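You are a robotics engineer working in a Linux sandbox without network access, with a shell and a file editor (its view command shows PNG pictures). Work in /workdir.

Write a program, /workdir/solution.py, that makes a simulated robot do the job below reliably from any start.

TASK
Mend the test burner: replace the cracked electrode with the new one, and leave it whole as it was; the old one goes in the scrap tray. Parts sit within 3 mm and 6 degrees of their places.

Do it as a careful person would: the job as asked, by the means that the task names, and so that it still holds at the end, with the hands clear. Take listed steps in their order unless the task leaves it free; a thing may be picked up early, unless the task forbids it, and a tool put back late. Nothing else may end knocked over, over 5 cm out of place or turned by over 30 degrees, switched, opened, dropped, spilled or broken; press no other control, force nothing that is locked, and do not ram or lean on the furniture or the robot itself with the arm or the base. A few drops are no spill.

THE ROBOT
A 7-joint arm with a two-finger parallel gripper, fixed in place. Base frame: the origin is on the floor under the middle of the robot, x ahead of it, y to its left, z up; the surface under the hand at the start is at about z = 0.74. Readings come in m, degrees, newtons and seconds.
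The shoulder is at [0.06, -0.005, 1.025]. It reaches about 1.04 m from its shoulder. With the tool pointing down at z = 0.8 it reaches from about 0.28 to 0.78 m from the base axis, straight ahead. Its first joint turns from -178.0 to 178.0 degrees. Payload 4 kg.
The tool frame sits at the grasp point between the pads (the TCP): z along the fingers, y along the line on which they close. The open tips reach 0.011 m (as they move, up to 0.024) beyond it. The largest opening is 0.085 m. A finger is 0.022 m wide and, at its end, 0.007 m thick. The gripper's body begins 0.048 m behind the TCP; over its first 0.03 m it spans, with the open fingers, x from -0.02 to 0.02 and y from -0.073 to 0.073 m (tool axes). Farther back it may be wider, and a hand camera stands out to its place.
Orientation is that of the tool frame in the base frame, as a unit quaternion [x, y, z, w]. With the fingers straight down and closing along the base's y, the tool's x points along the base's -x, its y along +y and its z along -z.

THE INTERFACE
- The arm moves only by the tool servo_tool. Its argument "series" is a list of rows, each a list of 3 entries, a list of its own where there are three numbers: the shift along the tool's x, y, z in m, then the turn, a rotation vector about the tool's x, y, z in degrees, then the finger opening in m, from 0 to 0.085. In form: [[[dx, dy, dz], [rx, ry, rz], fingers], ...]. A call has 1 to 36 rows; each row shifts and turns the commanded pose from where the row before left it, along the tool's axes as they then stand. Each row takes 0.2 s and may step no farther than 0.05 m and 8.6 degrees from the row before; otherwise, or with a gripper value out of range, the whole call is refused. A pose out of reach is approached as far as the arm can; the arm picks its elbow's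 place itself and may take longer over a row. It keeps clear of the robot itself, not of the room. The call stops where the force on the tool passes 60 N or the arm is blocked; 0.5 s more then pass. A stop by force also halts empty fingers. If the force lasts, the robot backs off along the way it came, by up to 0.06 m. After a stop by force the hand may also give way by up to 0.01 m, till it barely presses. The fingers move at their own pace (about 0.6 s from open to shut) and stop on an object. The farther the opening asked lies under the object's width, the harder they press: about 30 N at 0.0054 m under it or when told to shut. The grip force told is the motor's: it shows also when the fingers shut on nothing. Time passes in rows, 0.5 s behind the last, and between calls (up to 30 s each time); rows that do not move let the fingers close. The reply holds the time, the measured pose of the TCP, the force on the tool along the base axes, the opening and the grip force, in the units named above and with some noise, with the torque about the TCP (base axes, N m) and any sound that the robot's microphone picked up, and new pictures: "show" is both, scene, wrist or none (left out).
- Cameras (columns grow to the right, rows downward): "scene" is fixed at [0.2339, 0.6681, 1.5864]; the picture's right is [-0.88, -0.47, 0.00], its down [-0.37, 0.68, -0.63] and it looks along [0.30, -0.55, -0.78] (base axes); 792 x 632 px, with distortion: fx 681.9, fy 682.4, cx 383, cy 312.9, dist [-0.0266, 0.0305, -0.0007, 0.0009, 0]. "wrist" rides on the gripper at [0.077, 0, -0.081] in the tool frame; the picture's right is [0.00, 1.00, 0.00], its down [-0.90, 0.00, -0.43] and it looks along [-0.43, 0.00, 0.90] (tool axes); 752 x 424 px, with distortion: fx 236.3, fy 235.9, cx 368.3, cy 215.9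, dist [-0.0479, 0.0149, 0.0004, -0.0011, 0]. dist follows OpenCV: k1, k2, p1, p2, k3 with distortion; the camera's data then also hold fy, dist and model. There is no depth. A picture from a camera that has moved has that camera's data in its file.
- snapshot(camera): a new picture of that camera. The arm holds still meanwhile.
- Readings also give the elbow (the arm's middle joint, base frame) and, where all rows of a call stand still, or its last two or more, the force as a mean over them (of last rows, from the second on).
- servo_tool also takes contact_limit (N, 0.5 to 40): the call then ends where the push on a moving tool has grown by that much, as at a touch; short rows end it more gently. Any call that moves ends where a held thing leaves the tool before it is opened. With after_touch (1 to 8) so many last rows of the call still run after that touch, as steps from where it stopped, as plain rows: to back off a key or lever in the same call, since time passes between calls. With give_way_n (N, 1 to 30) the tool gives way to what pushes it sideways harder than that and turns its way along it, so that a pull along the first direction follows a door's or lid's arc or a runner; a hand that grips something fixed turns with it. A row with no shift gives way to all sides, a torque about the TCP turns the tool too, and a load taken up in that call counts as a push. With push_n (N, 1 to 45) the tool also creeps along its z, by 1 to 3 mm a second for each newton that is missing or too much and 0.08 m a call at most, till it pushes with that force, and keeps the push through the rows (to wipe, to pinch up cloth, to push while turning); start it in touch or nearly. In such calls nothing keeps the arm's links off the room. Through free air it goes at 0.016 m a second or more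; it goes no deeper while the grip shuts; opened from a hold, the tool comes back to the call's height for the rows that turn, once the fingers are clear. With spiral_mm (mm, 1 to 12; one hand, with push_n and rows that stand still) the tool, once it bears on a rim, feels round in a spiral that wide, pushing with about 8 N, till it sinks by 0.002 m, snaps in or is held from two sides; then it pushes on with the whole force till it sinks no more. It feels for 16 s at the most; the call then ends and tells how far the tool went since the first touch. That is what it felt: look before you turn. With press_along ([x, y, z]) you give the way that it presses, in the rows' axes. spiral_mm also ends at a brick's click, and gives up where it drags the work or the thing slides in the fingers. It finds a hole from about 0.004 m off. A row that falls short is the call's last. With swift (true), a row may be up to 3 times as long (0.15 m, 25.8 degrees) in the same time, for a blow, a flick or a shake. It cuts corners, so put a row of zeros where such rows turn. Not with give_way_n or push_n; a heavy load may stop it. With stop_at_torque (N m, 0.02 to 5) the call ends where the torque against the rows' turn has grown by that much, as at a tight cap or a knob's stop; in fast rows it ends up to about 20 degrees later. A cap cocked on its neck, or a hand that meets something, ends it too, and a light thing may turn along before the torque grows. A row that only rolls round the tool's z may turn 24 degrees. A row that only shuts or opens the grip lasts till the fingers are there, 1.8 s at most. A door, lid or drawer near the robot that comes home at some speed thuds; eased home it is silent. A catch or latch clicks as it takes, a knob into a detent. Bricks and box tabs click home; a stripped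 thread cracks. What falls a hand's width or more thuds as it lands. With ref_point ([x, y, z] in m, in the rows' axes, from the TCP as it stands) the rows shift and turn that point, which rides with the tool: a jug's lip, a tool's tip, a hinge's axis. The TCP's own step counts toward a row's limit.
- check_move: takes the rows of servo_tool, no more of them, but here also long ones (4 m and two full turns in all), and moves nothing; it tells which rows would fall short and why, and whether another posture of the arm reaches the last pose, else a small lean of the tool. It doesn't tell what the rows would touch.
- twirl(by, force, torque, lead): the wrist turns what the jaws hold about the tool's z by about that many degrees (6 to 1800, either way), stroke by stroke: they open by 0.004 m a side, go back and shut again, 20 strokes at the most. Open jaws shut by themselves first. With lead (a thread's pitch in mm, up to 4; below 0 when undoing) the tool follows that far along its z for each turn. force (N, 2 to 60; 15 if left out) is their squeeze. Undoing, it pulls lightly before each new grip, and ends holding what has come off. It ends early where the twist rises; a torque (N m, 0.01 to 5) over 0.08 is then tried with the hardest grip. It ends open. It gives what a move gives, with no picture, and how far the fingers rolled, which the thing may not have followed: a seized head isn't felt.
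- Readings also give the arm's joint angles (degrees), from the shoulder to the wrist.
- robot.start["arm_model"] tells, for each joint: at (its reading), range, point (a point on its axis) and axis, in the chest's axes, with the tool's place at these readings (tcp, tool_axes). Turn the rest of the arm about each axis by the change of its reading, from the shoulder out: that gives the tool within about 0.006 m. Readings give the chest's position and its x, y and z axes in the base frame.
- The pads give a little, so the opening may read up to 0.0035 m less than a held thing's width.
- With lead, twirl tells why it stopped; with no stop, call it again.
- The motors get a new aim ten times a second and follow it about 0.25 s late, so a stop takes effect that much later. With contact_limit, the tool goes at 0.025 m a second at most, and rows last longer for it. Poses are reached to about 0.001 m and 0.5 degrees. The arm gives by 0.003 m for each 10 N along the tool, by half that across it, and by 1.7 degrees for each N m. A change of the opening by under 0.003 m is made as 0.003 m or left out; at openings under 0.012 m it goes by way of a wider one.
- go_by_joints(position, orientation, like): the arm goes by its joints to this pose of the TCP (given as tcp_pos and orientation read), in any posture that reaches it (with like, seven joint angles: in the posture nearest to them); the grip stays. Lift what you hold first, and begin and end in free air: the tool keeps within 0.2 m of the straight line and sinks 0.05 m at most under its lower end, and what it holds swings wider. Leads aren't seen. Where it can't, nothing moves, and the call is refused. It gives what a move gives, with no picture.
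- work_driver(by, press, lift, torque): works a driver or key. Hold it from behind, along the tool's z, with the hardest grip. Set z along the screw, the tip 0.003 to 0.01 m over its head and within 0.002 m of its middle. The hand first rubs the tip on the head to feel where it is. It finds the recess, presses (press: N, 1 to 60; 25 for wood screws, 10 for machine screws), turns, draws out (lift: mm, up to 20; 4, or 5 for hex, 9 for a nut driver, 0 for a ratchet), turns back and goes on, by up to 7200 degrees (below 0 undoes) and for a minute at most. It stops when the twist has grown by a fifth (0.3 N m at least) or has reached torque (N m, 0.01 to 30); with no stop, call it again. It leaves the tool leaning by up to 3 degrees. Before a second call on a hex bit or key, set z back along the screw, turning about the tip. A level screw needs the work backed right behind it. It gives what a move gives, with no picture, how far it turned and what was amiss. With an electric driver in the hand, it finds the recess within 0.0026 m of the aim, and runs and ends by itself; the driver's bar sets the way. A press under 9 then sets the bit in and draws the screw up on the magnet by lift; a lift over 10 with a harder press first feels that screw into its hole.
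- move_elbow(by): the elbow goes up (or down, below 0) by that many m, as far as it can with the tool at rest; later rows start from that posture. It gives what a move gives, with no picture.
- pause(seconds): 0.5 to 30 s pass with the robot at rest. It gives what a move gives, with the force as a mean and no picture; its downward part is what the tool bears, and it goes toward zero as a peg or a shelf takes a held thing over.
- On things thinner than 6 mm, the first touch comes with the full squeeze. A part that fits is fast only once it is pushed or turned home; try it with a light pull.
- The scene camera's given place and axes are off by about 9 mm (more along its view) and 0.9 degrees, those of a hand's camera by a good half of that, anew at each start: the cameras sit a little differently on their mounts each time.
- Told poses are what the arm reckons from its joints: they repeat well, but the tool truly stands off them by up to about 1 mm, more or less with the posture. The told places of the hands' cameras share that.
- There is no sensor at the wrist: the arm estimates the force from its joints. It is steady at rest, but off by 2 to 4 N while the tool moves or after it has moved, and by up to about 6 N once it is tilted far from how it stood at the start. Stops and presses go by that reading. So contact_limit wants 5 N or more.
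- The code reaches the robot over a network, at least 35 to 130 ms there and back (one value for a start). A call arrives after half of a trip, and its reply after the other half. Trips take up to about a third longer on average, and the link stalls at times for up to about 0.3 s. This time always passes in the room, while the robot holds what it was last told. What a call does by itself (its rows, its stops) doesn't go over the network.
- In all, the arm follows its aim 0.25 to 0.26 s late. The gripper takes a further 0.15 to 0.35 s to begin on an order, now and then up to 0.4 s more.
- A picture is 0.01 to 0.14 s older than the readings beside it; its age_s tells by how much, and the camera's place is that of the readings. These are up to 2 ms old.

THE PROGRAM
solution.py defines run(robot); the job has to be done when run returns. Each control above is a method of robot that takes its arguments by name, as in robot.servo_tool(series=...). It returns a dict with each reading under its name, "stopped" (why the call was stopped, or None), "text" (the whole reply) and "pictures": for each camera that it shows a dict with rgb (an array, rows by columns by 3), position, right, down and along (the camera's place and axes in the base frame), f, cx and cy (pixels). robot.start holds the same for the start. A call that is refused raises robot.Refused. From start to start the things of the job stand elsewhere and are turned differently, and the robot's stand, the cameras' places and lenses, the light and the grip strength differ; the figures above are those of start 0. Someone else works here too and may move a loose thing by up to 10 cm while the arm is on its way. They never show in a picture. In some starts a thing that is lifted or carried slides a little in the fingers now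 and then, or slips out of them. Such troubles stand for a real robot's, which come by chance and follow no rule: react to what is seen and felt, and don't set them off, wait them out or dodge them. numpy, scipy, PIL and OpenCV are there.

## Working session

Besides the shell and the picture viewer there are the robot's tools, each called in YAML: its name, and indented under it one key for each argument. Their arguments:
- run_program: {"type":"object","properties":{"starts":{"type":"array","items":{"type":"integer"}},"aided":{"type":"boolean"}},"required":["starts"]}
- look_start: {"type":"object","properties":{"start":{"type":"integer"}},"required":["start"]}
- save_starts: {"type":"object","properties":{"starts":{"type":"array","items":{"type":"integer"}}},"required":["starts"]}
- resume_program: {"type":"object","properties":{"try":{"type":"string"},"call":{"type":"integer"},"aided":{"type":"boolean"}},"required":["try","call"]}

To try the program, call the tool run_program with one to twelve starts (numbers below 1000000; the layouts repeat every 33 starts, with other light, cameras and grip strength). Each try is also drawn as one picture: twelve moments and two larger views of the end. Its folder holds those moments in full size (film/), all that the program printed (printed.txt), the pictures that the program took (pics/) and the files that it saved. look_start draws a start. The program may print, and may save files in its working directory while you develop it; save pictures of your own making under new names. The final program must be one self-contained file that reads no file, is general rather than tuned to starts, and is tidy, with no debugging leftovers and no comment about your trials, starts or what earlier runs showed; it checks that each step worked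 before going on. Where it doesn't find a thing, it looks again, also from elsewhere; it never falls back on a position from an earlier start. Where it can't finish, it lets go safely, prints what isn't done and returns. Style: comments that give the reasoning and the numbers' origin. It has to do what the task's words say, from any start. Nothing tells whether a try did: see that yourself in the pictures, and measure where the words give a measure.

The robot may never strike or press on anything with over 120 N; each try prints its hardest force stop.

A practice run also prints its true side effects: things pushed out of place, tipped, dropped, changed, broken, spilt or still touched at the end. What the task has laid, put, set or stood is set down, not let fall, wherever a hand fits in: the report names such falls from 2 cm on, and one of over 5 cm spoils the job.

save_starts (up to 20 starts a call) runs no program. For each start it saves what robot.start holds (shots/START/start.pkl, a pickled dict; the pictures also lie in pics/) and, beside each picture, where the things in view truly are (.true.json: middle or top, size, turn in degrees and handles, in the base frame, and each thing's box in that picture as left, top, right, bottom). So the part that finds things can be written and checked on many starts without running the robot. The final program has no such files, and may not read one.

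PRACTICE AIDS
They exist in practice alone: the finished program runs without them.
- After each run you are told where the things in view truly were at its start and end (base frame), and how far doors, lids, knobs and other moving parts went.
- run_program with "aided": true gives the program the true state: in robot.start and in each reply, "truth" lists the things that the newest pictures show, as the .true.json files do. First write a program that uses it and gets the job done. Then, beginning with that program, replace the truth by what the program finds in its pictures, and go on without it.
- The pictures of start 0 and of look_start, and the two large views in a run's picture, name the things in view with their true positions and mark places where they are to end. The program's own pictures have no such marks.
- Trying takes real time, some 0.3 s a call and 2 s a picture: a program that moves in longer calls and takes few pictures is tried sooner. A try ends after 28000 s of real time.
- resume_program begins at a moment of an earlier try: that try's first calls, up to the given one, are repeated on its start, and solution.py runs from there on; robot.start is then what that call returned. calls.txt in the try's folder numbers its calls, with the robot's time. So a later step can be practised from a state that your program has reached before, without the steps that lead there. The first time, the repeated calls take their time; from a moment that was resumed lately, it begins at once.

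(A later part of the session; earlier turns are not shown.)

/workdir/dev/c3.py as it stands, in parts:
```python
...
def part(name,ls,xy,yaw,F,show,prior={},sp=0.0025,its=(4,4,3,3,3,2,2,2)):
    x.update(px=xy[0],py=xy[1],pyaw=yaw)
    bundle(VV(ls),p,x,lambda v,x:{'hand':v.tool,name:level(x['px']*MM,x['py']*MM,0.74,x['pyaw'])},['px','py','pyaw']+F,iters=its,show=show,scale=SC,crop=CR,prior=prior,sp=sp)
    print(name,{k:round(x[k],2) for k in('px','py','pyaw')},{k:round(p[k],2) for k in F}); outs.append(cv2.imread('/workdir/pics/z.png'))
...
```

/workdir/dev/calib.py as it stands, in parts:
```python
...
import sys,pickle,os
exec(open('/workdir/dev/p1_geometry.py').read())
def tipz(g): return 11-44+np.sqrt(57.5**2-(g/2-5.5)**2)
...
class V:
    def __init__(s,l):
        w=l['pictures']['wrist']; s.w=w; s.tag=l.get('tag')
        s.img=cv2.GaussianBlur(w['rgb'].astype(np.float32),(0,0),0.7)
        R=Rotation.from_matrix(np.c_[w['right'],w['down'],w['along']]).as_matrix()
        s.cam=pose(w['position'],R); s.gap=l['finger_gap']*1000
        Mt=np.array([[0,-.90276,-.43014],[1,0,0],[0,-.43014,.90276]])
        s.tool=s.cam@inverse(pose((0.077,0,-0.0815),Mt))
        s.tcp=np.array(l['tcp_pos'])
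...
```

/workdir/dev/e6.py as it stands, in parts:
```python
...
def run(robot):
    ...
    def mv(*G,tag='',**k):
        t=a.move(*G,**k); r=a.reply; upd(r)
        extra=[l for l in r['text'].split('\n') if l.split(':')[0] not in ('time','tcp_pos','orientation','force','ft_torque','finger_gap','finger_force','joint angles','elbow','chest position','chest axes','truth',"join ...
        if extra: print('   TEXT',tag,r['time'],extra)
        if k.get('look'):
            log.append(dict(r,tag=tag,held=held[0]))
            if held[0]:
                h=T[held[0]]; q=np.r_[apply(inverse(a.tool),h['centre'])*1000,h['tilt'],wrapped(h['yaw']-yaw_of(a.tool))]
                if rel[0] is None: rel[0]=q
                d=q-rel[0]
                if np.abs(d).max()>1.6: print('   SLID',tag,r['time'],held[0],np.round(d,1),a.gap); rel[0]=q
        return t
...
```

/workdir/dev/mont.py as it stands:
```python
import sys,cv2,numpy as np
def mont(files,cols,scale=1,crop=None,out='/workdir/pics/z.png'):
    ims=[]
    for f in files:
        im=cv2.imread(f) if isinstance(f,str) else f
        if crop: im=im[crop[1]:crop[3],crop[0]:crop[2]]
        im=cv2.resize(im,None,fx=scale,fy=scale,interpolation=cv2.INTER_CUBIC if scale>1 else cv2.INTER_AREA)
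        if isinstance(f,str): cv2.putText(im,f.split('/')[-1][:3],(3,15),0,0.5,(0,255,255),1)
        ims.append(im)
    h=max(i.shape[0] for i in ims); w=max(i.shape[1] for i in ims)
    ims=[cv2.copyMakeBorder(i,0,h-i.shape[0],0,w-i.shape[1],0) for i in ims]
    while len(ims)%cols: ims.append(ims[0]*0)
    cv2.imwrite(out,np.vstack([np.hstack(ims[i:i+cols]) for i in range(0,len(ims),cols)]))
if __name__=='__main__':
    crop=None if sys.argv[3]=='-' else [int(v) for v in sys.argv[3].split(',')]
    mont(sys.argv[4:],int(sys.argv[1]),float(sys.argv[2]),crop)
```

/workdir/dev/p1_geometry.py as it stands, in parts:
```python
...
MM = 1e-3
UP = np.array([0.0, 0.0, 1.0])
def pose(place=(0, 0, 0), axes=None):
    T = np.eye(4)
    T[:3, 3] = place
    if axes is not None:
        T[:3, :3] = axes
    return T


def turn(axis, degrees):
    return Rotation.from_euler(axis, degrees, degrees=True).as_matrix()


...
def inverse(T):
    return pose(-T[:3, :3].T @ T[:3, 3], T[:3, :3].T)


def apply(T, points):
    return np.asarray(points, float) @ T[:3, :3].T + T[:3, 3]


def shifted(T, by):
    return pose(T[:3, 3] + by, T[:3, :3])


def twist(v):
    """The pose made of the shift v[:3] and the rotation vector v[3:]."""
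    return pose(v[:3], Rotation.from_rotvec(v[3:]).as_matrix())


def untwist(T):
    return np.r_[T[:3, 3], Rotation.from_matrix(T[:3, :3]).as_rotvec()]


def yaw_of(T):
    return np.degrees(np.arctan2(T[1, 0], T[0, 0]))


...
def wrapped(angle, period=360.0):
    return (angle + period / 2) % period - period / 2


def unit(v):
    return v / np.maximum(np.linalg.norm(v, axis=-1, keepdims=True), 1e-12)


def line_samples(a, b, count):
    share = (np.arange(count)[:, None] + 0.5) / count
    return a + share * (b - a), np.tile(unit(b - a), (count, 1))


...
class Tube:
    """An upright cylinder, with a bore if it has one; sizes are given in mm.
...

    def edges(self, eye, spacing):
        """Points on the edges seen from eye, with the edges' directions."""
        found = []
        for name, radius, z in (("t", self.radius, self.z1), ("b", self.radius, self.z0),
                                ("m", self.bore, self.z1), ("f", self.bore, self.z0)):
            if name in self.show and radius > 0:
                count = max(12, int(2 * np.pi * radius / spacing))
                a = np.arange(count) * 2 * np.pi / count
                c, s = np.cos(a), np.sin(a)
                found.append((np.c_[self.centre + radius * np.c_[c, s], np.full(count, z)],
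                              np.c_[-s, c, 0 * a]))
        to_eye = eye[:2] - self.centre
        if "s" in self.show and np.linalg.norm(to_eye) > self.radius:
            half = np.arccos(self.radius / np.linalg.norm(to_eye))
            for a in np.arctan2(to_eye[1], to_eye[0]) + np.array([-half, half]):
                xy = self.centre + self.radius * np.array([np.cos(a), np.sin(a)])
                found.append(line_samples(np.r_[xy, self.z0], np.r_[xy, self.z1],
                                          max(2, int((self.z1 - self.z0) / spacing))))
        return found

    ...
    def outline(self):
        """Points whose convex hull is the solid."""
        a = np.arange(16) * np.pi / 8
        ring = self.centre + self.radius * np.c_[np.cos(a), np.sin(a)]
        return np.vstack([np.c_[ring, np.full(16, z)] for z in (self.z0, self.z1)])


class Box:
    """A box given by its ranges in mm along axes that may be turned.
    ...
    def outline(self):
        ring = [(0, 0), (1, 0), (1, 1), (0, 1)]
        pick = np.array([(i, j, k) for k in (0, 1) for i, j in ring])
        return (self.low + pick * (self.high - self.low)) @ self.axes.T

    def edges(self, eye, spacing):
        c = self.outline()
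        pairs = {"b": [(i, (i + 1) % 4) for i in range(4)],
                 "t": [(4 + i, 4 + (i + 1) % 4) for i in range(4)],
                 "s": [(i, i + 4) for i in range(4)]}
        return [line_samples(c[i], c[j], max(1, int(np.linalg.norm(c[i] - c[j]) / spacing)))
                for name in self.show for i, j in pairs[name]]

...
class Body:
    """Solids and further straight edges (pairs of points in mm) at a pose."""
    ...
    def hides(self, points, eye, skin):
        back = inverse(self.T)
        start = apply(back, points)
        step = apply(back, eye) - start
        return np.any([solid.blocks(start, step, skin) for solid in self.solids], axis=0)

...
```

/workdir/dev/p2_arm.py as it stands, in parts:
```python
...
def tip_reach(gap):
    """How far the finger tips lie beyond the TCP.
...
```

View /workdir/pics/z.png

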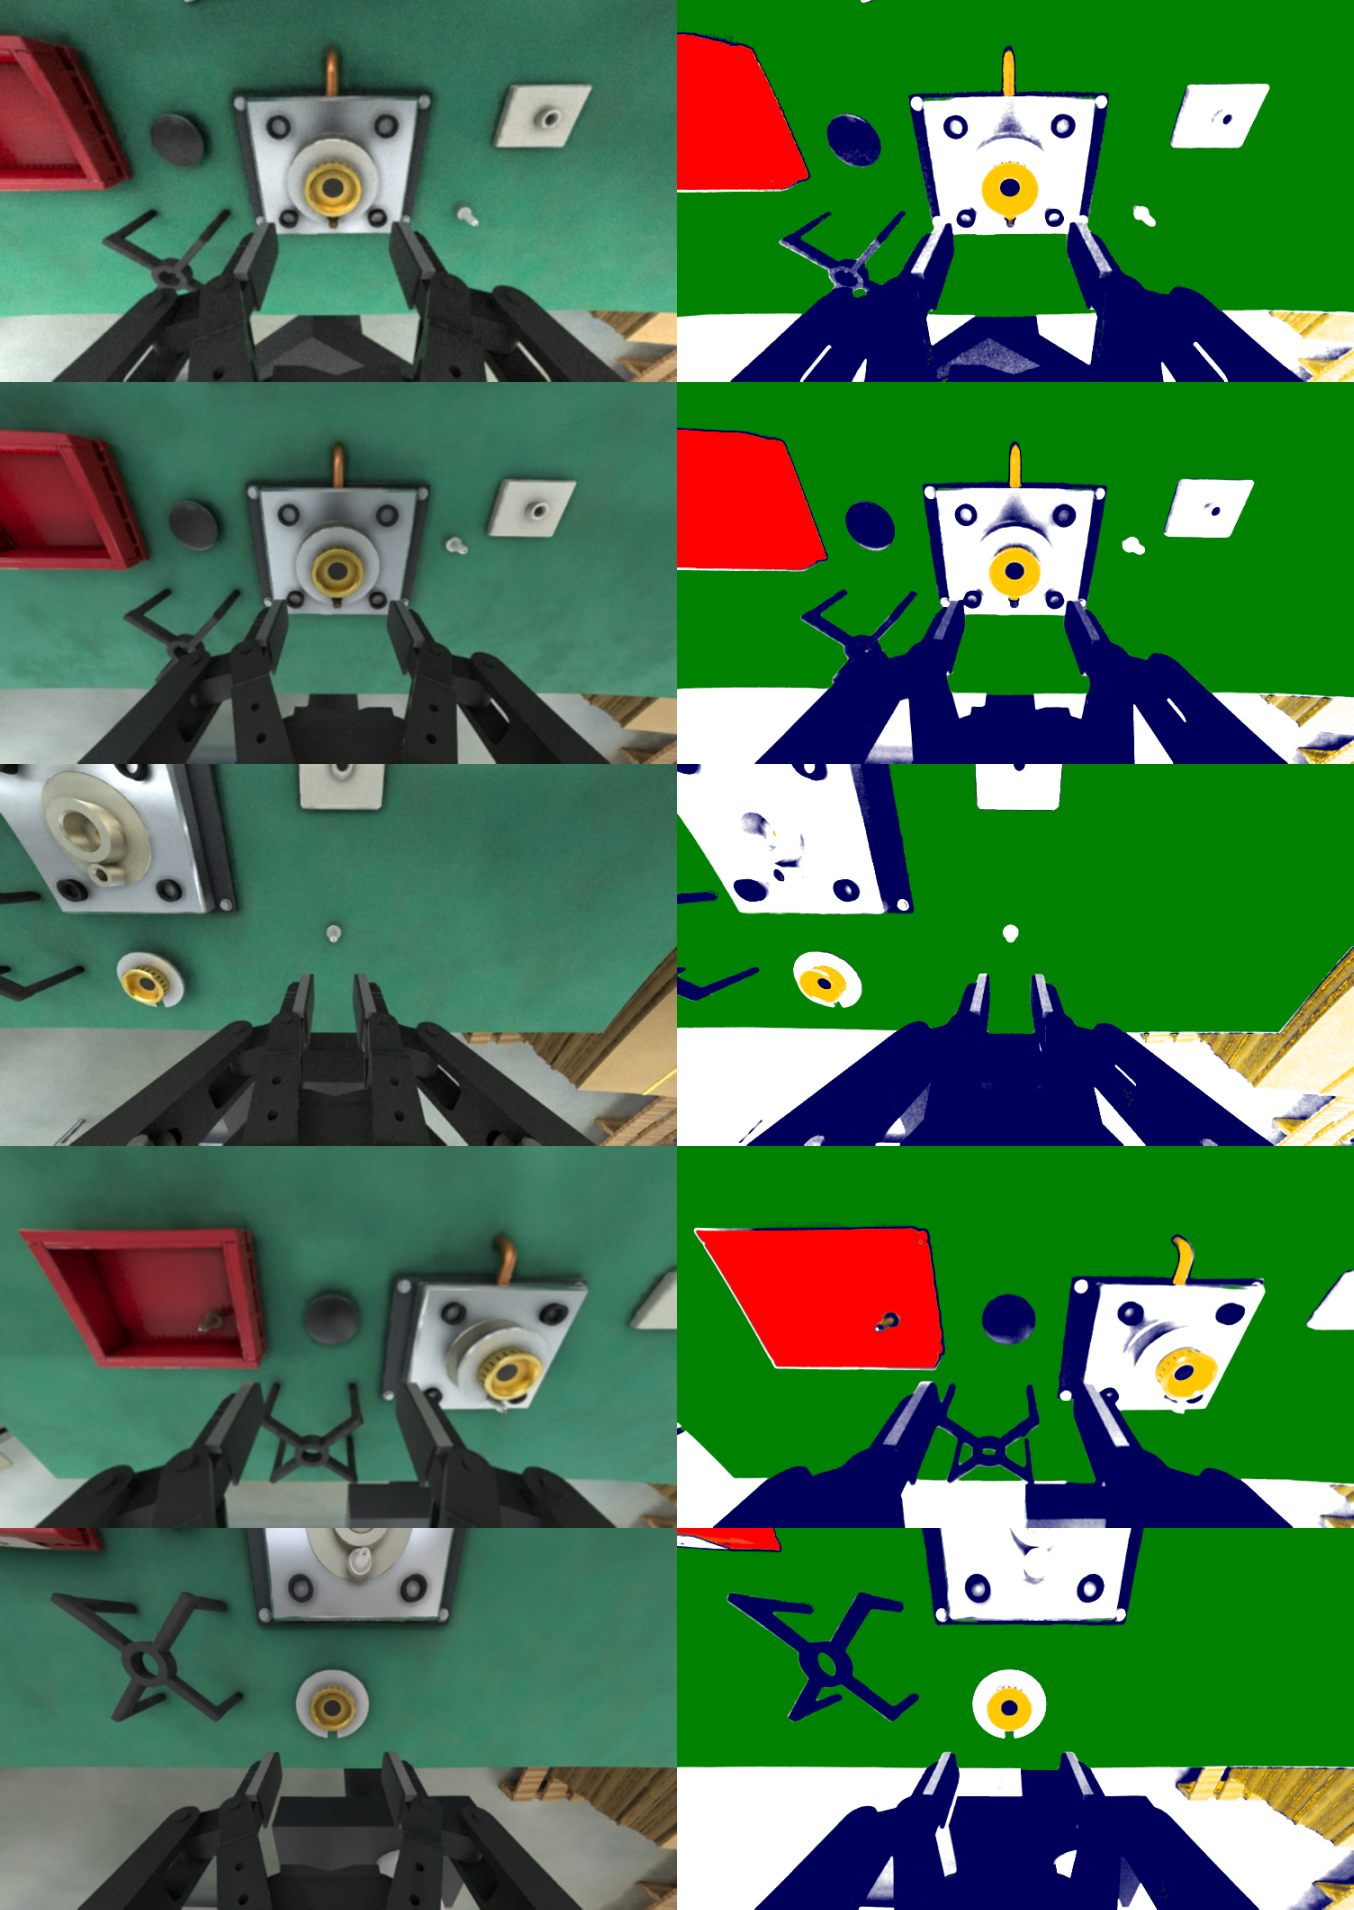

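View /workdir/pics/z2.png

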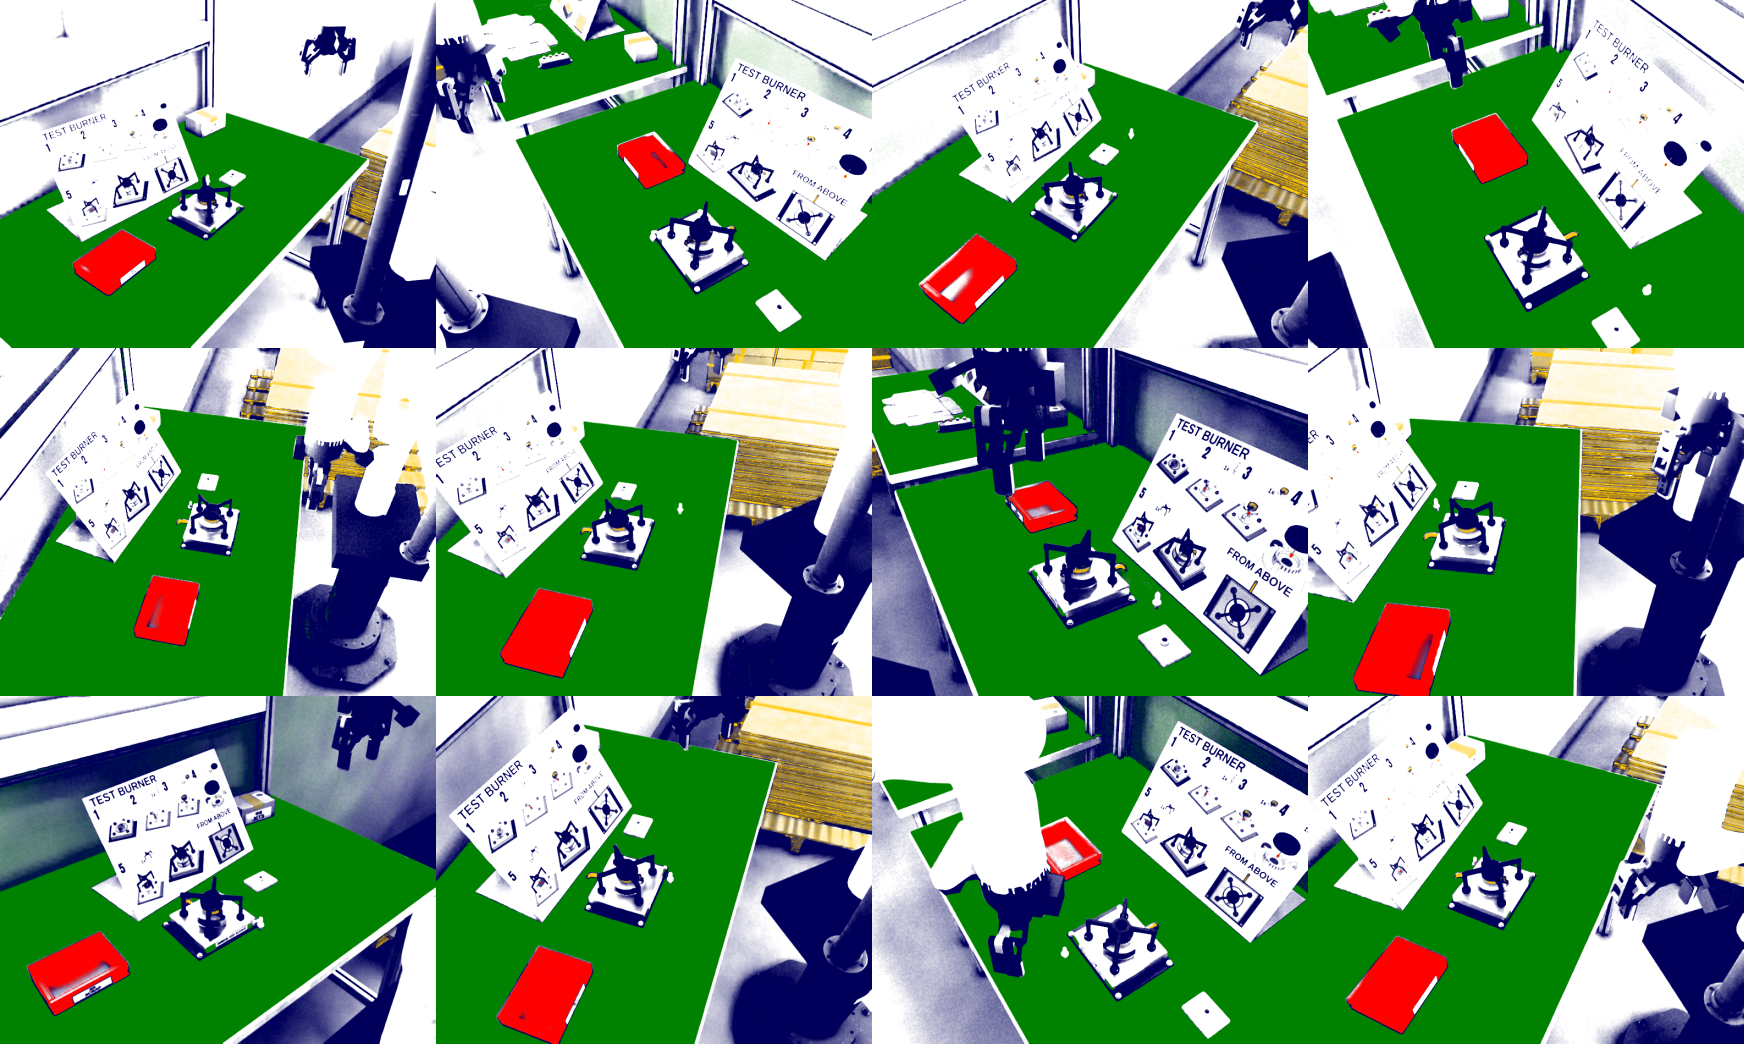

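```bash
cd /workdir && cp dev/p1_geometry.py dev/p1_old.py && sed -i 's#dev/p1_geometry.py#dev/p1_old.py#' dev/calib.py && python3 - <<'E'
s=open('dev/p1_geometry.py').read()
s=s.replace('''    def edges(self, eye, spacing):
        """Points on the edges seen from eye, with the edges' directions."""
        found = []''','''    def edges(self, eye, spacing, show):
        """Points on the edges seen from eye, with the edges' directions."""
        found = []''')
s=s.replace('if name in self.show and radius > 0:','if name in show and radius > 0:')
s=s.replace('if "s" in self.show and','if "s" in show and')
s=s.replace('''    def edges(self, eye, spacing):
        c = self.outline()''','''    def edges(self, eye, spacing, show):
        c = self.outline()''')
s=s.replace('for name in self.show for i, j in pairs[name]]','for name in pairs if name in show for i, j in pairs[name]]')
s=s.replace('''    def edges(self, eye, spacing):
        """Edge points and directions in the body's frame; eye is in the base frame."""
        eye = apply(inverse(self.T), eye)
        found = [e for solid in self.solids for e in solid.edges(eye, spacing)]
        found += [line_samples(a, b, max(2, int(np.linalg.norm(b - a) / spacing)))
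                  for a, b in self.lines]
        return np.vstack([e[0] for e in found]), np.vstack([e[1] for e in found])
''','''    def edges(self, eye, spacing, show=None):
        """Points on the edges and the edges' directions, in the base frame."""
        eye = apply(inverse(self.T), eye)
        found = [edge for solid in self.solids
                 for edge in solid.edges(eye, spacing, show or solid.show)]
        found += [line_samples(a, b, max(2, int(np.linalg.norm(b - a) / spacing)))
                  for a, b in self.lines]
        points, directions = (np.vstack(column) for column in zip(*found))
        return apply(self.T, points), directions @ self.T[:3, :3].T

    def rim(self, eye, spacing, width):
        """The silhouette: points, directions, and steps of this width to its inside."""
        points, directions = self.edges(eye, spacing, "tbsmf")
        rays = unit(points - eye)
        across = width * unit(np.cross(directions, rays))
        left, right = (self.hides(points + side * across + 0.5 * rays, eye, 0) for side in (1, -1))
        keep = left != right
        return points[keep], directions[keep], np.where(left[:, None], across, -across)[keep]
''')
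open('dev/p1_geometry.py','w').write(s)
E
cat > dev/p3_things.py <<'E'


# ----------------------------------------------------------------------------
# The things of the job.  Sizes are in mm, from fits to close wrist pictures.
# Each thing's origin is the middle of its foot.
# ----------------------------------------------------------------------------
BENCH_HEIGHT = 0.74  # as the task gives it; the survey measures it
CORNERS = [(1, 1), (1, -1), (-1, 1), (-1, -1)]


class Thing(Body):
    """A body that can be found in pictures; its pose is None while unknown.

    grain: the step in mm of the search for it.
    cues: pairs of a colour and the solids whose silhouette has that colour.
    rests: the poses in which it can stand or lie on a level top.
    rim_only: it is of one colour, so that only its silhouette makes edges.
    """

    def __init__(self, name, solids, grain, cues, rests, lines=(), rim_only=False):
        super().__init__(solids, None, lines)
        self.name, self.grain, self.rim_only = name, grain * MM, rim_only
        self.cues = [(colour, some or solids) for colour, some in cues]
        corners = np.vstack([solid.outline() for solid in solids])
        self.middle = (corners.min(0) + corners.max(0)) / 2
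        self.size = np.linalg.norm(corners - self.middle, axis=1).max()
        self.rests = []
        for axes in rests:
            x, y, _ = axes @ self.middle
            self.rests.append(pose((-x, -y, -(corners @ axes[2]).min()), axes))

    def centre(self):
        return apply(self.T, self.middle)


def turned(period, step, tilt=0.0):
    return [turn("z", yaw) @ turn("y", tilt) for yaw in np.arange(0, period, step)]


def make_burner():
    """The fixed part.  Its x points to the gas pipe, away from the electrode."""
    solids = [Box((-68, 68), (-91, 91), (0, 8), show="t"),
              Box((-65.3, 65.3), (-69.3, 69.3), (8, 30), show="t"),
              Box((-67.5, 67.5), (-71.5, 71.5), (8, 27), show=""),
              Tube(0, 0, 40.2, 30, 30.3, show="t"),
              Tube(0, 0, 21, 30, 45.4, 13.6, show="tm"),
              Tube(-31, 0, 9, 30, 45.3, 5, show="tm"),
              Box((67, 108), (-5, 5), (0, 24), show="")]
    solids += [Tube(63 * a, 83 * b, 6, 8, 8.6, show="t") for a, b in CORNERS]
    solids += [Tube(45 * a, 45 * b, 9.7, 30, 34, 6.2, show="tbmf") for a, b in CORNERS]
    return Thing("burner", solids, 5, [("other", None)], turned(360, 10))


def make_tray():
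    solids = [Box((-58, 58), (-78, 78), (0, 6), show="")]
    for side in (1, -1):
        solids += [Box((46 * side, 60 * side), (-80, 80), (0, 35)),
                   Box((-60, 60), (66 * side, 80 * side), (0, 35))]
    return Thing("scrap tray", solids, 6, [("red", None)], turned(180, 10), rim_only=True)


def make_board():
    solids = [Box((-28, 28), (-35, 35), (0, 8.4), show="t"),
              Tube(0, 0, 8.1, 8.4, 19.2, 5.15, show="tm")]
    return Thing("spare socket", solids, 4, [("pale", None)], turned(180, 15))


def make_leaflet():
    """An A3 card that leans back 27 degrees, toward its x, over a flat foot."""
    solids = [Box((-3, 0), (-210, 210), (0, 297), turn("y", 26.8)),
              Box((0, 190), (-200, 200), (0, 2))]
    return Thing("leaflet", solids, 12, [("other", None)], turned(360, 6), rim_only=True)


def make_support():
    solids = [Tube(0, 0, 18, 49, 60.5, 10.8)]
    solids += [Box((16, 68.7), (-4, 4), (50, 59), turn("z", 45 + 90 * k)) for k in range(4)]
    solids += [Tube(45 * a, 45 * b, 4.7, 0, 51) for a, b in CORNERS]
    return Thing("pan support", solids, 3, [("dark", None)], turned(90, 6), rim_only=True)


def make_cap():
    solids = [Tube(0, 0, 25.3, 6.5, 13.4), Tube(0, 0, 17.5, 0, 6.5)]
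    return Thing("cap", solids, 3, [("dark", None)], turned(1, 1), rim_only=True)


def make_crown():
    """The notch for the electrode is on the side of -x, as in the burner's frame."""
    ring = Tube(0, 0, 22.8, 20.6, 33.3, 18.9)
    solids = [ring, Tube(0, 0, 38, 17, 20.6, show="tb"), Tube(0, 0, 12.8, 0, 17, show=""),
              Tube(0, 0, 8.7, 20.6, 25.7, show="t")]
    notch = [((-24.5, y, 20.6), (-37, y, 20.6)) for y in (5.15, -5.15)]
    cues = [("brass", [Tube(0, 0, 22.8, 20.6, 33.3)]), ("other", None)]
    return Thing("flame crown", solids, 3, cues, turned(1, 1), notch)


def make_electrode(name, colour):
    """Lying on its collar and its shoulder, it is tilted by 101 degrees."""
    solids = [Tube(0, 0, 4.05, 15, 33.5), Tube(0, 0, 7.6, 12, 15), Tube(0, 0, 3.7, 0, 12)]
    return Thing(name, solids, 2, [(colour, None)], turned(1, 1) + turned(360, 20, 101),
                 rim_only=True)


def make_hand(tool, gap):
    """What the hand fills and hides, from the data sheet and the wrist picture."""
    inner, tip = gap / 2 / MM, tip_reach(gap) / MM
    solids = []
    for side in (1, -1):
        solids += [Box((-11, 11), (side * inner, side * (inner + 7)), (tip - 38, tip)),
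                   Box((-8, 8), (side * (inner + 6), side * (inner + 15)), (tip - 38, tip - 12)),
                   Box((-20, 20), (side * inner, side * (inner + 32)), (tip - 58, tip - 40)),
                   Box((-20, 20), (side * 5, side * max(inner + 32, 64)), (-80, tip - 58))]
    solids += [Box((-22, 22), (-42, 42), (-80, -58))]
    return Body(solids, tool)


def make_pad_edges(tool, gap):
    """Those edges of the pads that the wrist camera always sees."""
    inner, tip = gap / 2 / MM, tip_reach(gap) / MM
    lines = [((-11, 0.18, -24), (-11, 0.18, -2)), ((-9, 0.18, 0.4), (7, 0.18, 0.4)),
             ((11, 1, -3.2), (11, 5.5, -3.2)), ((11, 6.56, -10), (11, 6.56, -4)),
             ((11, 1.5, -35), (11, 1.5, -4)), ((11, 2, -37.2), (11, 5, -37.2))]
    return Body([], tool, [[(x, side * (inner + y), tip + z) for x, y, z in line]
                           for line in lines for side in (1, -1)])
E
cat > dev/p4_vision.py <<'E'


# ----------------------------------------------------------------------------
# Pictures
# ----------------------------------------------------------------------------
BENCH_COLOUR = np.array([59.0, 119.0, 94.0])  # each picture is balanced to this


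def ramp(value, start, end):
    return np.clip((value - start) / (end - start), 0, 1)


class Mount:
    """How a camera truly sits, relative to its told place."""

    def __init__(self):
        self.T = np.eye(4)


class View:
    """A picture, freed of distortion and colour cast, and the hand that is in it."""

    def __init__(self, picture, mount, hand):
        self.mount, self.hand = mount, hand
        axes = np.c_[picture["right"], picture["down"], picture["along"]]
        self.told = pose(picture["position"], Rotation.from_matrix(axes).as_matrix())
        self.focal = np.array([picture["f"], picture.get("fy", picture["f"])])
        self.middle = np.array([picture["cx"], picture["cy"]])
        self.size = picture["rgb"].shape[1::-1]
        matrix = np.vstack([np.c_[np.diag(self.focal), self.middle], UP])
        maps = cv2.initUndistortRectifyMap(matrix, np.array(picture.get("dist", [0.0] * 5)), None,
                                           matrix, self.size, cv2.CV_32FC1)
        image = cv2.remap(picture["rgb"].astype(np.float32), *maps, cv2.INTER_CUBIC,
                          borderMode=cv2.BORDER_REPLICATE)
        image = np.maximum(cv2.GaussianBlur(image, (0, 0), 0.6), 0)
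        r, g, b = image.transpose(2, 0, 1)
        mat = (g - r > 0.2 * (g + r) + 5) & (g > b)
        if mat.sum() > 1000:
            image *= np.float32(BENCH_COLOUR / np.median(image[mat], axis=0))
        self.image = image
        self.colours = self._colours()

    def _colours(self):
        """How far each pixel belongs to each colour, from 0 to 1.

        The hues keep their ratios in shade (the mat's green is 0.33); light and
        dark overlap, since a gloss on black is as bright as white in shade.
        """
        r, g, b = self.image.transpose(2, 0, 1)
        green = (g - r) / (g + r + 10)
        bench = ramp(green, 0.13, 0.23) * ramp(g - b, -3, 3)
        red = ramp(green, -0.18, -0.3)
        brass = ramp((r - b) / (r + b + 10), 0.22, 0.36) * (1 - red)
        other = (1 - bench) * (1 - red)
        grey = other * (1 - brass)
        return {"bench": bench, "red": red, "brass": brass, "other": other,
                "pale": grey * ramp(g, 65, 105), "dark": grey * ramp(g, 140, 95)}

    @property
    def camera(self):
        return self.told @ self.mount.T

    @property
    def eye(self):
        return self.camera[:3, 3]

    def project(self, points):
        local = apply(inverse(self.camera), points)
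        spots = self.focal * local[..., :2] / np.maximum(local[..., 2:], 1e-4) + self.middle
        return np.clip(spots, -3e4, 3e4)

    def shows(self, points, margin=6):
        spots = self.project(points)
        return np.all((spots > margin) & (spots < np.array(self.size) - margin), axis=-1)

    def sample(self, layer, points):
        """The layer's values at the points; 0 outside the picture."""
        spots = self.project(points).astype(np.float32).reshape(-1, 2)
        values = [cv2.remap(layer, spots[None, k:k + 30000], None, cv2.INTER_LINEAR)[0]
                  for k in range(0, len(spots), 30000)]
        return np.concatenate(values).reshape(points.shape[:-1] + layer.shape[2:])

    def uncovered(self, bodies, above=-np.inf):
        """1 where neither the hand shows nor a solid that rises above this height."""
        covered = np.zeros(self.size[::-1], np.uint8)
        for body in bodies + [self.hand]:
            for solid in body.solids:
                corners = apply(body.T, solid.outline())
                if corners[:, 2].max() > above:
                    self._paint(covered, corners)
        return np.float32(cv2.dilate(covered, np.ones((3, 3), np.uint8)) == 0)

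    def _paint(self, canvas, corners, near=0.02):
        depth = apply(inverse(self.camera), corners)[:, 2] - near
        front = depth > 0
        if front.any():
            share = (depth[front, None] / (depth[front, None] - depth[~front]))[..., None]
            cuts = corners[front, None] * (1 - share) + corners[~front] * share
            spots = self.project(np.vstack([corners[front], cuts.reshape(-1, 3)]))
            cv2.fillConvexPoly(canvas, cv2.convexHull(np.int32(spots + 0.5)), 1)


# ----------------------------------------------------------------------------
# Finding a thing roughly, by the colours on both sides of its silhouette
# ----------------------------------------------------------------------------
def grid(middle, radius, step):
    """Level places round middle."""
    line = np.arange(-np.floor(radius / step), np.floor(radius / step) + 1) * step
    x, y = (v.ravel() for v in np.meshgrid(line, line))
    return np.c_[x, y, 0 * x][np.hypot(x, y) <= radius] + middle


def cue_layers(thing, views, others, above=-np.inf):
    layers = []
    for view in views:
        free = view.uncovered(others, above)
        layers += [(view, solids, np.dstack([view.colours[colour], free]))
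                   for colour, solids in thing.cues]
    return layers


def likeness(thing, T, layers, shifts=np.zeros((1, 3))):
    """For each shift of the pose T: up to 1 where the pictures show the thing.

    What is covered counts for nothing, but a third of the rim has to be seen.
    """
    total, seen, count = np.zeros(len(shifts)), np.zeros(len(shifts)), 0
    for view, solids, layer in layers:
        points, _, inward = Body(solids, T).rim(view.eye, 1.5 * thing.grain, thing.grain)
        if len(points) and view.shows(points).any():
            inner, outer = (view.sample(layer, points + side * inward + shifts[:, None])
                            for side in (1, -1))
            free = inner[..., 1] * outer[..., 1]
            total += (free * (inner[..., 0] - outer[..., 0])).sum(1)
            seen += free.sum(1)
            count += len(points)
    return total / np.maximum(seen, max(count / 3, 1))


def candidates(thing, views, others, places, rests):
    """Poses of the thing with their likeness, the best first.

    The silhouette is drawn once for each tile of places, since it hardly
    changes within a tenth of the way to the camera.
    """
    found = []
    tile = 0.25 * min(view.eye[2] - places[:, 2].max() for view in views)
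    for height in np.unique(places[:, 2]):
        layers = cue_layers(thing, views, others, height + MM)
        here = places[places[:, 2] == height]
        cells = np.floor((here[:, :2] - here[:, :2].min(0)) / tile) @ [1000, 1]
        for cell in np.unique(cells):
            some = here[cells == cell]
            bulk = some[:, None] + apply(rests[0], thing.middle * [[0.5], [1], [1.8]])
            if max(view.sample(layer, bulk).prod(-1).max() for view, _, layer in layers) < 0.5:
                continue
            middle = some.mean(0)
            for rest in rests:
                scores = likeness(thing, shifted(rest, middle), layers, some - middle)
                found.append((scores.max(), shifted(rest, some[scores.argmax()])))
    return sorted(found, key=lambda entry: -entry[0])


# ----------------------------------------------------------------------------
# Measuring a pose finely, by laying the model's edges on the picture's
# ----------------------------------------------------------------------------
class Trace:
    """A body's edge points, each with the picture's edge nearest to it."""

    def __init__(self, view, body, others, reach):
        self.view, self.body = view, body
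        pixel = np.linalg.norm(body.T[:3, 3] - view.eye) / view.focal[0]
        if getattr(body, "rim_only", False):
            points, directions, _ = body.rim(view.eye, 2.5 * pixel, 0.4 * pixel)
        else:
            points, directions = body.edges(view.eye, 2.5 * pixel)
        seen = view.shows(points)
        for other in others + [body]:
            if other.solids:
                seen &= ~other.hides(points, view.eye, 0.15 * MM if other is body else -1.5 * pixel)
        points, directions = points[seen], directions[seen]
        spots = view.project(points)
        along = unit(view.project(points + 1e-4 * directions) - spots)
        self.points = apply(inverse(body.T), points)
        self.normals = along[:, ::-1] * [1, -1]
        self.spots, self.weights = spots, np.zeros(len(spots))
        if len(spots):
            offsets, strengths = self._nearest_edges(spots, along, reach)
            self.spots = spots + offsets[:, None] * self.normals
            self.weights = ramp(strengths, 4, 16)  # the grain makes up to 4 grey levels a pixel

    def _nearest_edges(self, spots, along, reach):
        offsets = np.arange(-reach - 1, reach + 1.01, 0.5)
        lines = spots[:, None] + offsets[:, None] * self.normals[:, None]
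        profile = np.mean([cv2.remap(self.view.image, np.float32(lines + k * along[:, None]), None,
                                     cv2.INTER_CUBIC) for k in (-1.2, 0, 1.2)], axis=0)
        slope = np.linalg.norm(profile[:, 2:] - profile[:, :-2], axis=2)
        before, at, after = slope[:, :-2], slope[:, 1:-1], slope[:, 2:]
        offsets = offsets[2:-2]
        peaks = (at > before) & (at >= after)
        worth = peaks * at * np.exp(-0.5 * (offsets / (0.6 * reach)) ** 2)
        best = np.arange(len(spots)), worth.argmax(1)
        a, b, c = before[best], at[best], after[best]
        finer = np.clip(0.25 * (a - c) / np.minimum(a - 2 * b + c, -1e-6), -0.25, 0.25)
        return offsets[best[1]] + finer, b * peaks[best]

    def misses(self):
        """How far, in pixels, each picture edge lies from the model's."""
        spots = self.view.project(apply(self.body.T, self.points))
        return ((self.spots - spots) * self.normals).sum(1)

    def slopes(self, frame):
        """The edges' motion in pixels for a twist of the body in this frame."""
        camera, points = self.view.camera, apply(self.body.T, self.points)
        local = apply(inverse(camera), points)
        sideways = self.normals * self.view.focal / local[:, 2:]
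        inward = -(sideways * local[:, :2]).sum(1) / local[:, 2]
        pull = np.c_[sideways, inward] @ camera[:3, :3].T @ frame[:3, :3]
        return np.c_[pull, np.cross(apply(inverse(frame), points), pull)]


class Freedom:
    """How far a body or a mount may be from where it is believed to be.

    The spreads are in mm along, then in degrees about, the axes of frame.
    """

    def __init__(self, owner, spreads, frame=np.eye(4)):
        self.owner, self.frame, self.start = owner, frame, owner.T
        self.spreads = np.r_[np.multiply(spreads[:3], MM), np.radians(spreads[3:])]
        self.moved = np.zeros(6)

    def slopes(self, trace):
        if self.owner is trace.body:
            return trace.slopes(self.frame @ twist(self.moved))
        if self.owner is trace.view.mount:
            return -trace.slopes(trace.view.camera)
        return np.zeros((len(trace.points), 6))

    def move(self, by):
        self.moved = untwist(twist(self.moved) @ twist(by))
        if isinstance(self.owner, Mount):
            self.owner.T = self.start @ twist(self.moved)
        else:
            self.owner.T = self.frame @ twist(self.moved) @ inverse(self.frame) @ self.start


def adjust(traces, freedoms, slack):
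    """Least squares over the freedoms; misses beyond slack pixels count little."""
    spreads = np.concatenate([freedom.spreads for freedom in freedoms])
    for _ in range(3):
        misses = np.concatenate([trace.misses() for trace in traces])
        weights = np.concatenate([trace.weights for trace in traces]) / (1 + (misses / slack) ** 2)
        slopes = spreads * np.block([[freedom.slopes(trace) for freedom in freedoms]
                                     for trace in traces])
        moved = np.concatenate([freedom.moved for freedom in freedoms]) / np.maximum(spreads, 1e-9)
        change = np.linalg.solve(slopes.T @ (weights[:, None] * slopes) + np.eye(len(spreads)),
                                 slopes.T @ (weights * misses) - moved * (spreads > 0))
        for freedom, by in zip(freedoms, (change * spreads).reshape(-1, 6)):
            freedom.move(by)


def agreement(traces):
    """The share of the model's edges in sight that the pictures have too."""
    hits = np.concatenate([(np.abs(t.misses()) < 0.9) & (t.weights > 0.15) for t in traces])
    return hits.sum() / max(len(hits), 20)


def measure(thing, views, others, spreads, frame=None, reaches=(4, 3, 2, 2)):
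    """Correct the thing's pose from the views and return the agreement."""
    freedom = Freedom(thing, spreads, pose(thing.centre()) if frame is None else frame)
    for reach in reaches:
        traces = [Trace(view, thing, others + [view.hand], reach) for view in views]
        adjust(traces, [freedom], reach / 3)
    return agreement(traces)
E
cat > dev/lib.py <<'E'
import sys,pickle,time,json,glob
sys.path.insert(0,'/workdir/dev')
for f in sorted(glob.glob('/workdir/dev/p[1-9]_*.py')):
    if 'old' not in f: exec(compile(open(f).read(),f,'exec'),globals())
from mont import mont
np.set_printoptions(precision=2,suppress=True,linewidth=160)
MT=pose((0.077,0,-0.0815),Rotation.from_matrix(np.array([[0,-.90276,-.43014],[1,0,0],[0,-.43014,.90276]])).as_matrix())
def mkview(l,mount,cam='wrist'):
    v=View(l['pictures'][cam],mount,None)
    tool=v.told@inverse(MT) if cam=='wrist' else pose(l['tcp_pos'],Rotation.from_quat(l['orientation']).as_matrix())
    v.hand=make_hand(tool,l['finger_gap']); v.gap=l['finger_gap']; return v
def draw(v,bodies=(),traces=(),crop=None,scale=1.0,mask=None,gamma=0.8):
    if crop is None: crop=(0,0)+tuple(v.size)
    im=v.image.copy()
    if mask is not None: im[...,2]+=70*(1-mask)
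    im=np.uint8(255*(im[crop[1]:crop[3],crop[0]:crop[2],::-1].clip(0,255)/255.)**gamma)
    im=cv2.resize(im,None,fx=scale,fy=scale,interpolation=cv2.INTER_CUBIC)
    def dot(q,c,r=12): cv2.circle(im,tuple(np.int32(((q-crop[:2]+0.5)*scale-0.5)*16)),r,c,-1,cv2.LINE_AA,4)
    for b in bodies:
        X,_=b.edges(v.eye,0.003,'tbsm'); X=X[v.shows(X)]
        if len(X)==0: continue
        if b.solids: X=X[~b.hides(X,v.eye,0.0002)]
        for q in v.project(X): dot(q,(0,255,255),8)
    for t in traces:
        if t.view is v:
            for q,m,w in zip(v.project(apply(t.body.T,t.points)),t.misses(),t.weights): dot(q,(255,128,0) if w<0.15 else (0,255,0) if abs(m)<0.6 else (0,0,255))
    return im
def around(v,p,w,h):
    c=v.project(np.asarray(p)); x=int(np.clip(c[0]-w/2,0,v.size[0]-w)); y=int(np.clip(c[1]-h/2,0,v.size[1]-h)); return (x,y,x+w,y+h)
def truth(l,name):
    for t in l.get('truth',[]):
        if t['name']==name and 'centre' in t: return t
E
cat > dev/t2.py <<'E'
from lib import *
ims=[]
for s in range(33):
    st=pickle.load(open(f'/workdir/shots/{s}/start.pkl','rb')); tr=json.load(open(f'/workdir/shots/{s}/pics/000_scene.true.json'))['things']
    c=[t for t in tr if t['name']=='enamel cap'][0]
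    v=mkview(st,Mount(),'scene'); b=make_burner(); t0=time.time()
    P=grid((0.55,0,0.74),0.55,0.008); P=P[v.sample(ndimage.binary_fill_holes(v.colours['bench']>0.5).astype(np.float32)*0+1,P)>0.5]
    f=candidates(b,[v],[],P,b.rests[:18])
    T=f[0][1]; far=[q for q in f if np.linalg.norm(q[1][:2,3]-T[:2,3])>0.08][0]
    print(s,round(f[0][0],2),round(far[0],2),(T[:2,3]-c['centre'][:2])*1000,wrapped(yaw_of(T)-c['yaw']-90,180).round(),round(time.time()-t0,1),flush=True)
E
cd dev && python3 t2.py
```

```text
0 0.87 0.47 [-13.5   2. ] 0.0 14.2
1 0.58 0.34 [-4.94  9.47] -5.0 9.3
2 0.58 0.26 [-8.94  5.47] -5.0 9.5
3 0.48 0.3 [57.94 16.47] -85.0 9.6
4 0.6 0.51 [ 6.47 30.06] 5.0 3.9
5 0.64 0.47 [-12.53  -4.94] 5.0 8.6
6 0.59 0.41 [17.47 11.06] 5.0 3.4
7 0.48 0.39 [-118.53 -291.94] 5.0 10.5
8 0.69 0.39 [22.5 30. ] 0.0 8.6
9 0.4 0.32 [ 11.06 -44.53] -5.0 10.2
10 0.55 0.35 [-12.53  11.06] 5.0 4.0
11 0.61 0.31 [-12.53  -4.94] 5.0 5.4
12 0.71 0.6 [10.5  0. ] 0.0 7.8
13 0.62 0.38 [-5.5  0. ] 0.0 11.1
14 0.7 0.41 [-5.5 24. ] 0.0 10.8
15 0.69 0.43 [ 2.47 12.06] 5.0 2.9
16 0.74 0.41 [-5.5  0. ] 0.0 11.0
17 0.45 0.27 [ 30.06 -25.53] -5.0 12.1
18 0.34 0.34 [120.67 -82.32] 65.0 11.3
19 0.55 0.49 [ 28.06 -14.53] -5.0 10.1
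20 0.58 0.34 [ 23.06 -18.53] -5.0 11.9
21 0.54 0.37 [-2.53  7.06] 5.0 3.1
22 0.81 0.46 [-13.5   8. ] 0.0 10.1
23 0.64 0.29 [ 21.06 -22.53] -5.0 11.6
24 0.36 0.28 [ 22.06 -17.53] -5.0 15.7
25 0.57 0.4 [-13.53  12.06] 5.0 3.3
26 0.65 0.49 [-21.5   6. ] 0.0 10.7
27 0.68 0.67 [-13.5   0. ] 0.0 9.6
28 0.43 0.26 [ 499.33 -242.32] 25.0 11.3
29 0.77 0.52 [ -5.5 -12. ] 0.0 12.6
30 0.31 0.31 [510.33 -79.32] 25.0 13.4
31 0.56 0.46 [2.47 4.06] 5.0 2.7
32 0.75 0.57 [-21.5  12. ] 0.0 11.2
```

```bash
cd /workdir && cat > dev/t2.py <<'E'
from lib import *
def make_whole():
    top=Tube(0,0,24,66,90)
    solids=[Box((-68,68),(-91,91),(0,8)),Box((-66,66),(-70,70),(8,30)),Tube(0,0,36,30,90)]
    return Thing("whole",solids,12,[("other",None),("dark",[top])],turned(180,15))
ims=[]
for s in range(33):
    st=pickle.load(open(f'/workdir/shots/{s}/start.pkl','rb')); tr=json.load(open(f'/workdir/shots/{s}/pics/000_scene.true.json'))['things']
    c=[t for t in tr if t['name']=='enamel cap'][0]
    v=mkview(st,Mount(),'scene'); b=make_whole(); t0=time.time()
    P=grid((0.55,0,0.74),0.6,0.01)
    f=candidates(b,[v],[],P,b.rests)
    T=f[0][1]; far=[q for q in f if np.linalg.norm(q[1][:2,3]-T[:2,3])>0.08][0]
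    print(s,c['centre'][:2],round(f[0][0],2),round(far[0],2),(T[:2,3]-c['centre'][:2])*1000,wrapped(yaw_of(T)-c['yaw']-90,180).round(),round(time.time()-t0,1),st['tcp_pos'],flush=True)
E
cd dev && python3 t2.py
```

```text
0 [0.52, 0.15] 0.83 0.46 [-10.   0.] 0.0 3.9 [0.4999, -0.2145, 1.0417]
1 [0.332, 0.474] 0.77 0.42 [-12.   6.] 0.0 3.2 [0.4373, 0.1392, 1.1149]
2 [0.368, 0.438] 0.79 0.4 [-18.  12.] 0.0 3.1 [0.45, 0.0923, 1.0861]
3 [0.403, 0.403] 0.76 0.54 [37. 17.] 0.0 3.1 [0.4679, 0.2756, 1.0194]
4 [0.403, 0.403] 0.81 0.41 [ 7. 37.] 0.0 1.4 [0.2909, 0.3561, 1.0195]
5 [0.438, 0.438] 0.77 0.42 [-8.  2.] 0.0 3.1 [0.389, 0.1609, 1.0523]
6 [0.368, 0.438] 0.85 0.43 [12. 12.] 0.0 1.3 [-0.0216, 0.3755, 1.0925]
7 [0.368, 0.509] 0.77 0.64 [ 2. 21.] 0.0 3.5 [-0.0058, 0.3762, 1.071]
8 [0.62, 0.05] 0.83 0.45 [20. 30.] 0.0 3.2 [0.3189, 0.3308, 1.0315]
9 [0.332, 0.544] 0.75 0.36 [ 18. -34.] 0.0 3.5 [0.4049, 0.1096, 1.1027]
10 [0.438, 0.438] 0.8 0.56 [-8. 12.] 0.0 1.7 [0.4389, 0.1825, 1.0679]
11 [0.438, 0.438] 0.87 0.58 [-8. -8.] 0.0 1.3 [0.0329, 0.4586, 1.0184]
12 [0.52, 0.0] 0.87 0.57 [10.  0.] 0.0 3.2 [0.4789, 0.2564, 1.0582]
13 [0.52, 0.0] 0.77 0.59 [ 0. 10.] 0.0 3.6 [0.432, -0.1458, 1.1055]
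14 [0.52, 0.2] 0.79 0.55 [ 0. 30.] 0.0 3.8 [0.2808, 0.364, 1.0817]
15 [0.439, 0.509] 0.82 0.42 [ 1. 11.] 0.0 1.4 [0.0161, 0.3761, 1.0918]
16 [0.52, 0.2] 0.8 0.56 [-10.   0.] 0.0 4.4 [0.4313, 0.1091, 1.1161]
17 [0.297, 0.509] 0.8 0.36 [ 33. -19.] 0.0 4.4 [0.3518, 0.2508, 1.1036]
18 [0.332, 0.544] 0.76 0.49 [18.  6.] 0.0 3.8 [0.0052, 0.4276, 1.06]
19 [0.403, 0.474] 0.8 0.79 [17. -4.] 0.0 3.2 [0.4017, 0.1835, 1.0313]
20 [0.368, 0.438] 0.75 0.43 [ 22. -18.] 0.0 3.9 [0.4309, 0.3307, 1.0631]
21 [0.332, 0.474] 0.78 0.66 [-2.  6.] 0.0 1.4 [0.3276, 0.2738, 1.084]
22 [0.52, 0.0] 0.81 0.63 [-10.  10.] 0.0 3.2 [0.3527, -0.2954, 1.0526]
23 [0.474, 0.474] 0.8 0.42 [ 16. -14.] 0.0 3.5 [0.4795, 0.2559, 1.0269]
24 [0.297, 0.509] 0.76 0.38 [ 3. 11.] 0.0 2.6 [-0.0913, 0.3648, 1.0646]
25 [0.439, 0.509] 0.88 0.52 [-19.  21.] 0.0 1.1 [0.4356, 0.3249, 1.0659]
26 [0.52, 0.05] 0.74 0.6 [-30.   0.] 0.0 2.8 [0.3991, -0.2278, 1.1006]
27 [0.52, 0.2] 0.86 0.78 [-10.   0.] 0.0 2.5 [0.3477, 0.3009, 1.0658]
28 [0.332, 0.544] 0.85 0.39 [-22.  -4.] 0.0 2.8 [0.2803, 0.3648, 1.0907]
29 [0.52, 0.1] 0.86 0.79 [ 360. -440.] -15.0 3.1 [0.4094, 0.21, 1.0864]
30 [0.297, 0.509] 0.8 0.51 [-17.  -9.] 0.0 3.1 [0.3441, 0.3048, 1.0635]
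31 [0.439, 0.509] 0.87 0.52 [ 1. 11.] 0.0 0.9 [0.3294, 0.3207, 1.0343]
32 [0.52, 0.1] 0.84 0.55 [-20.  10.] 0.0 2.5 [0.3047, 0.3298, 1.0784]
```

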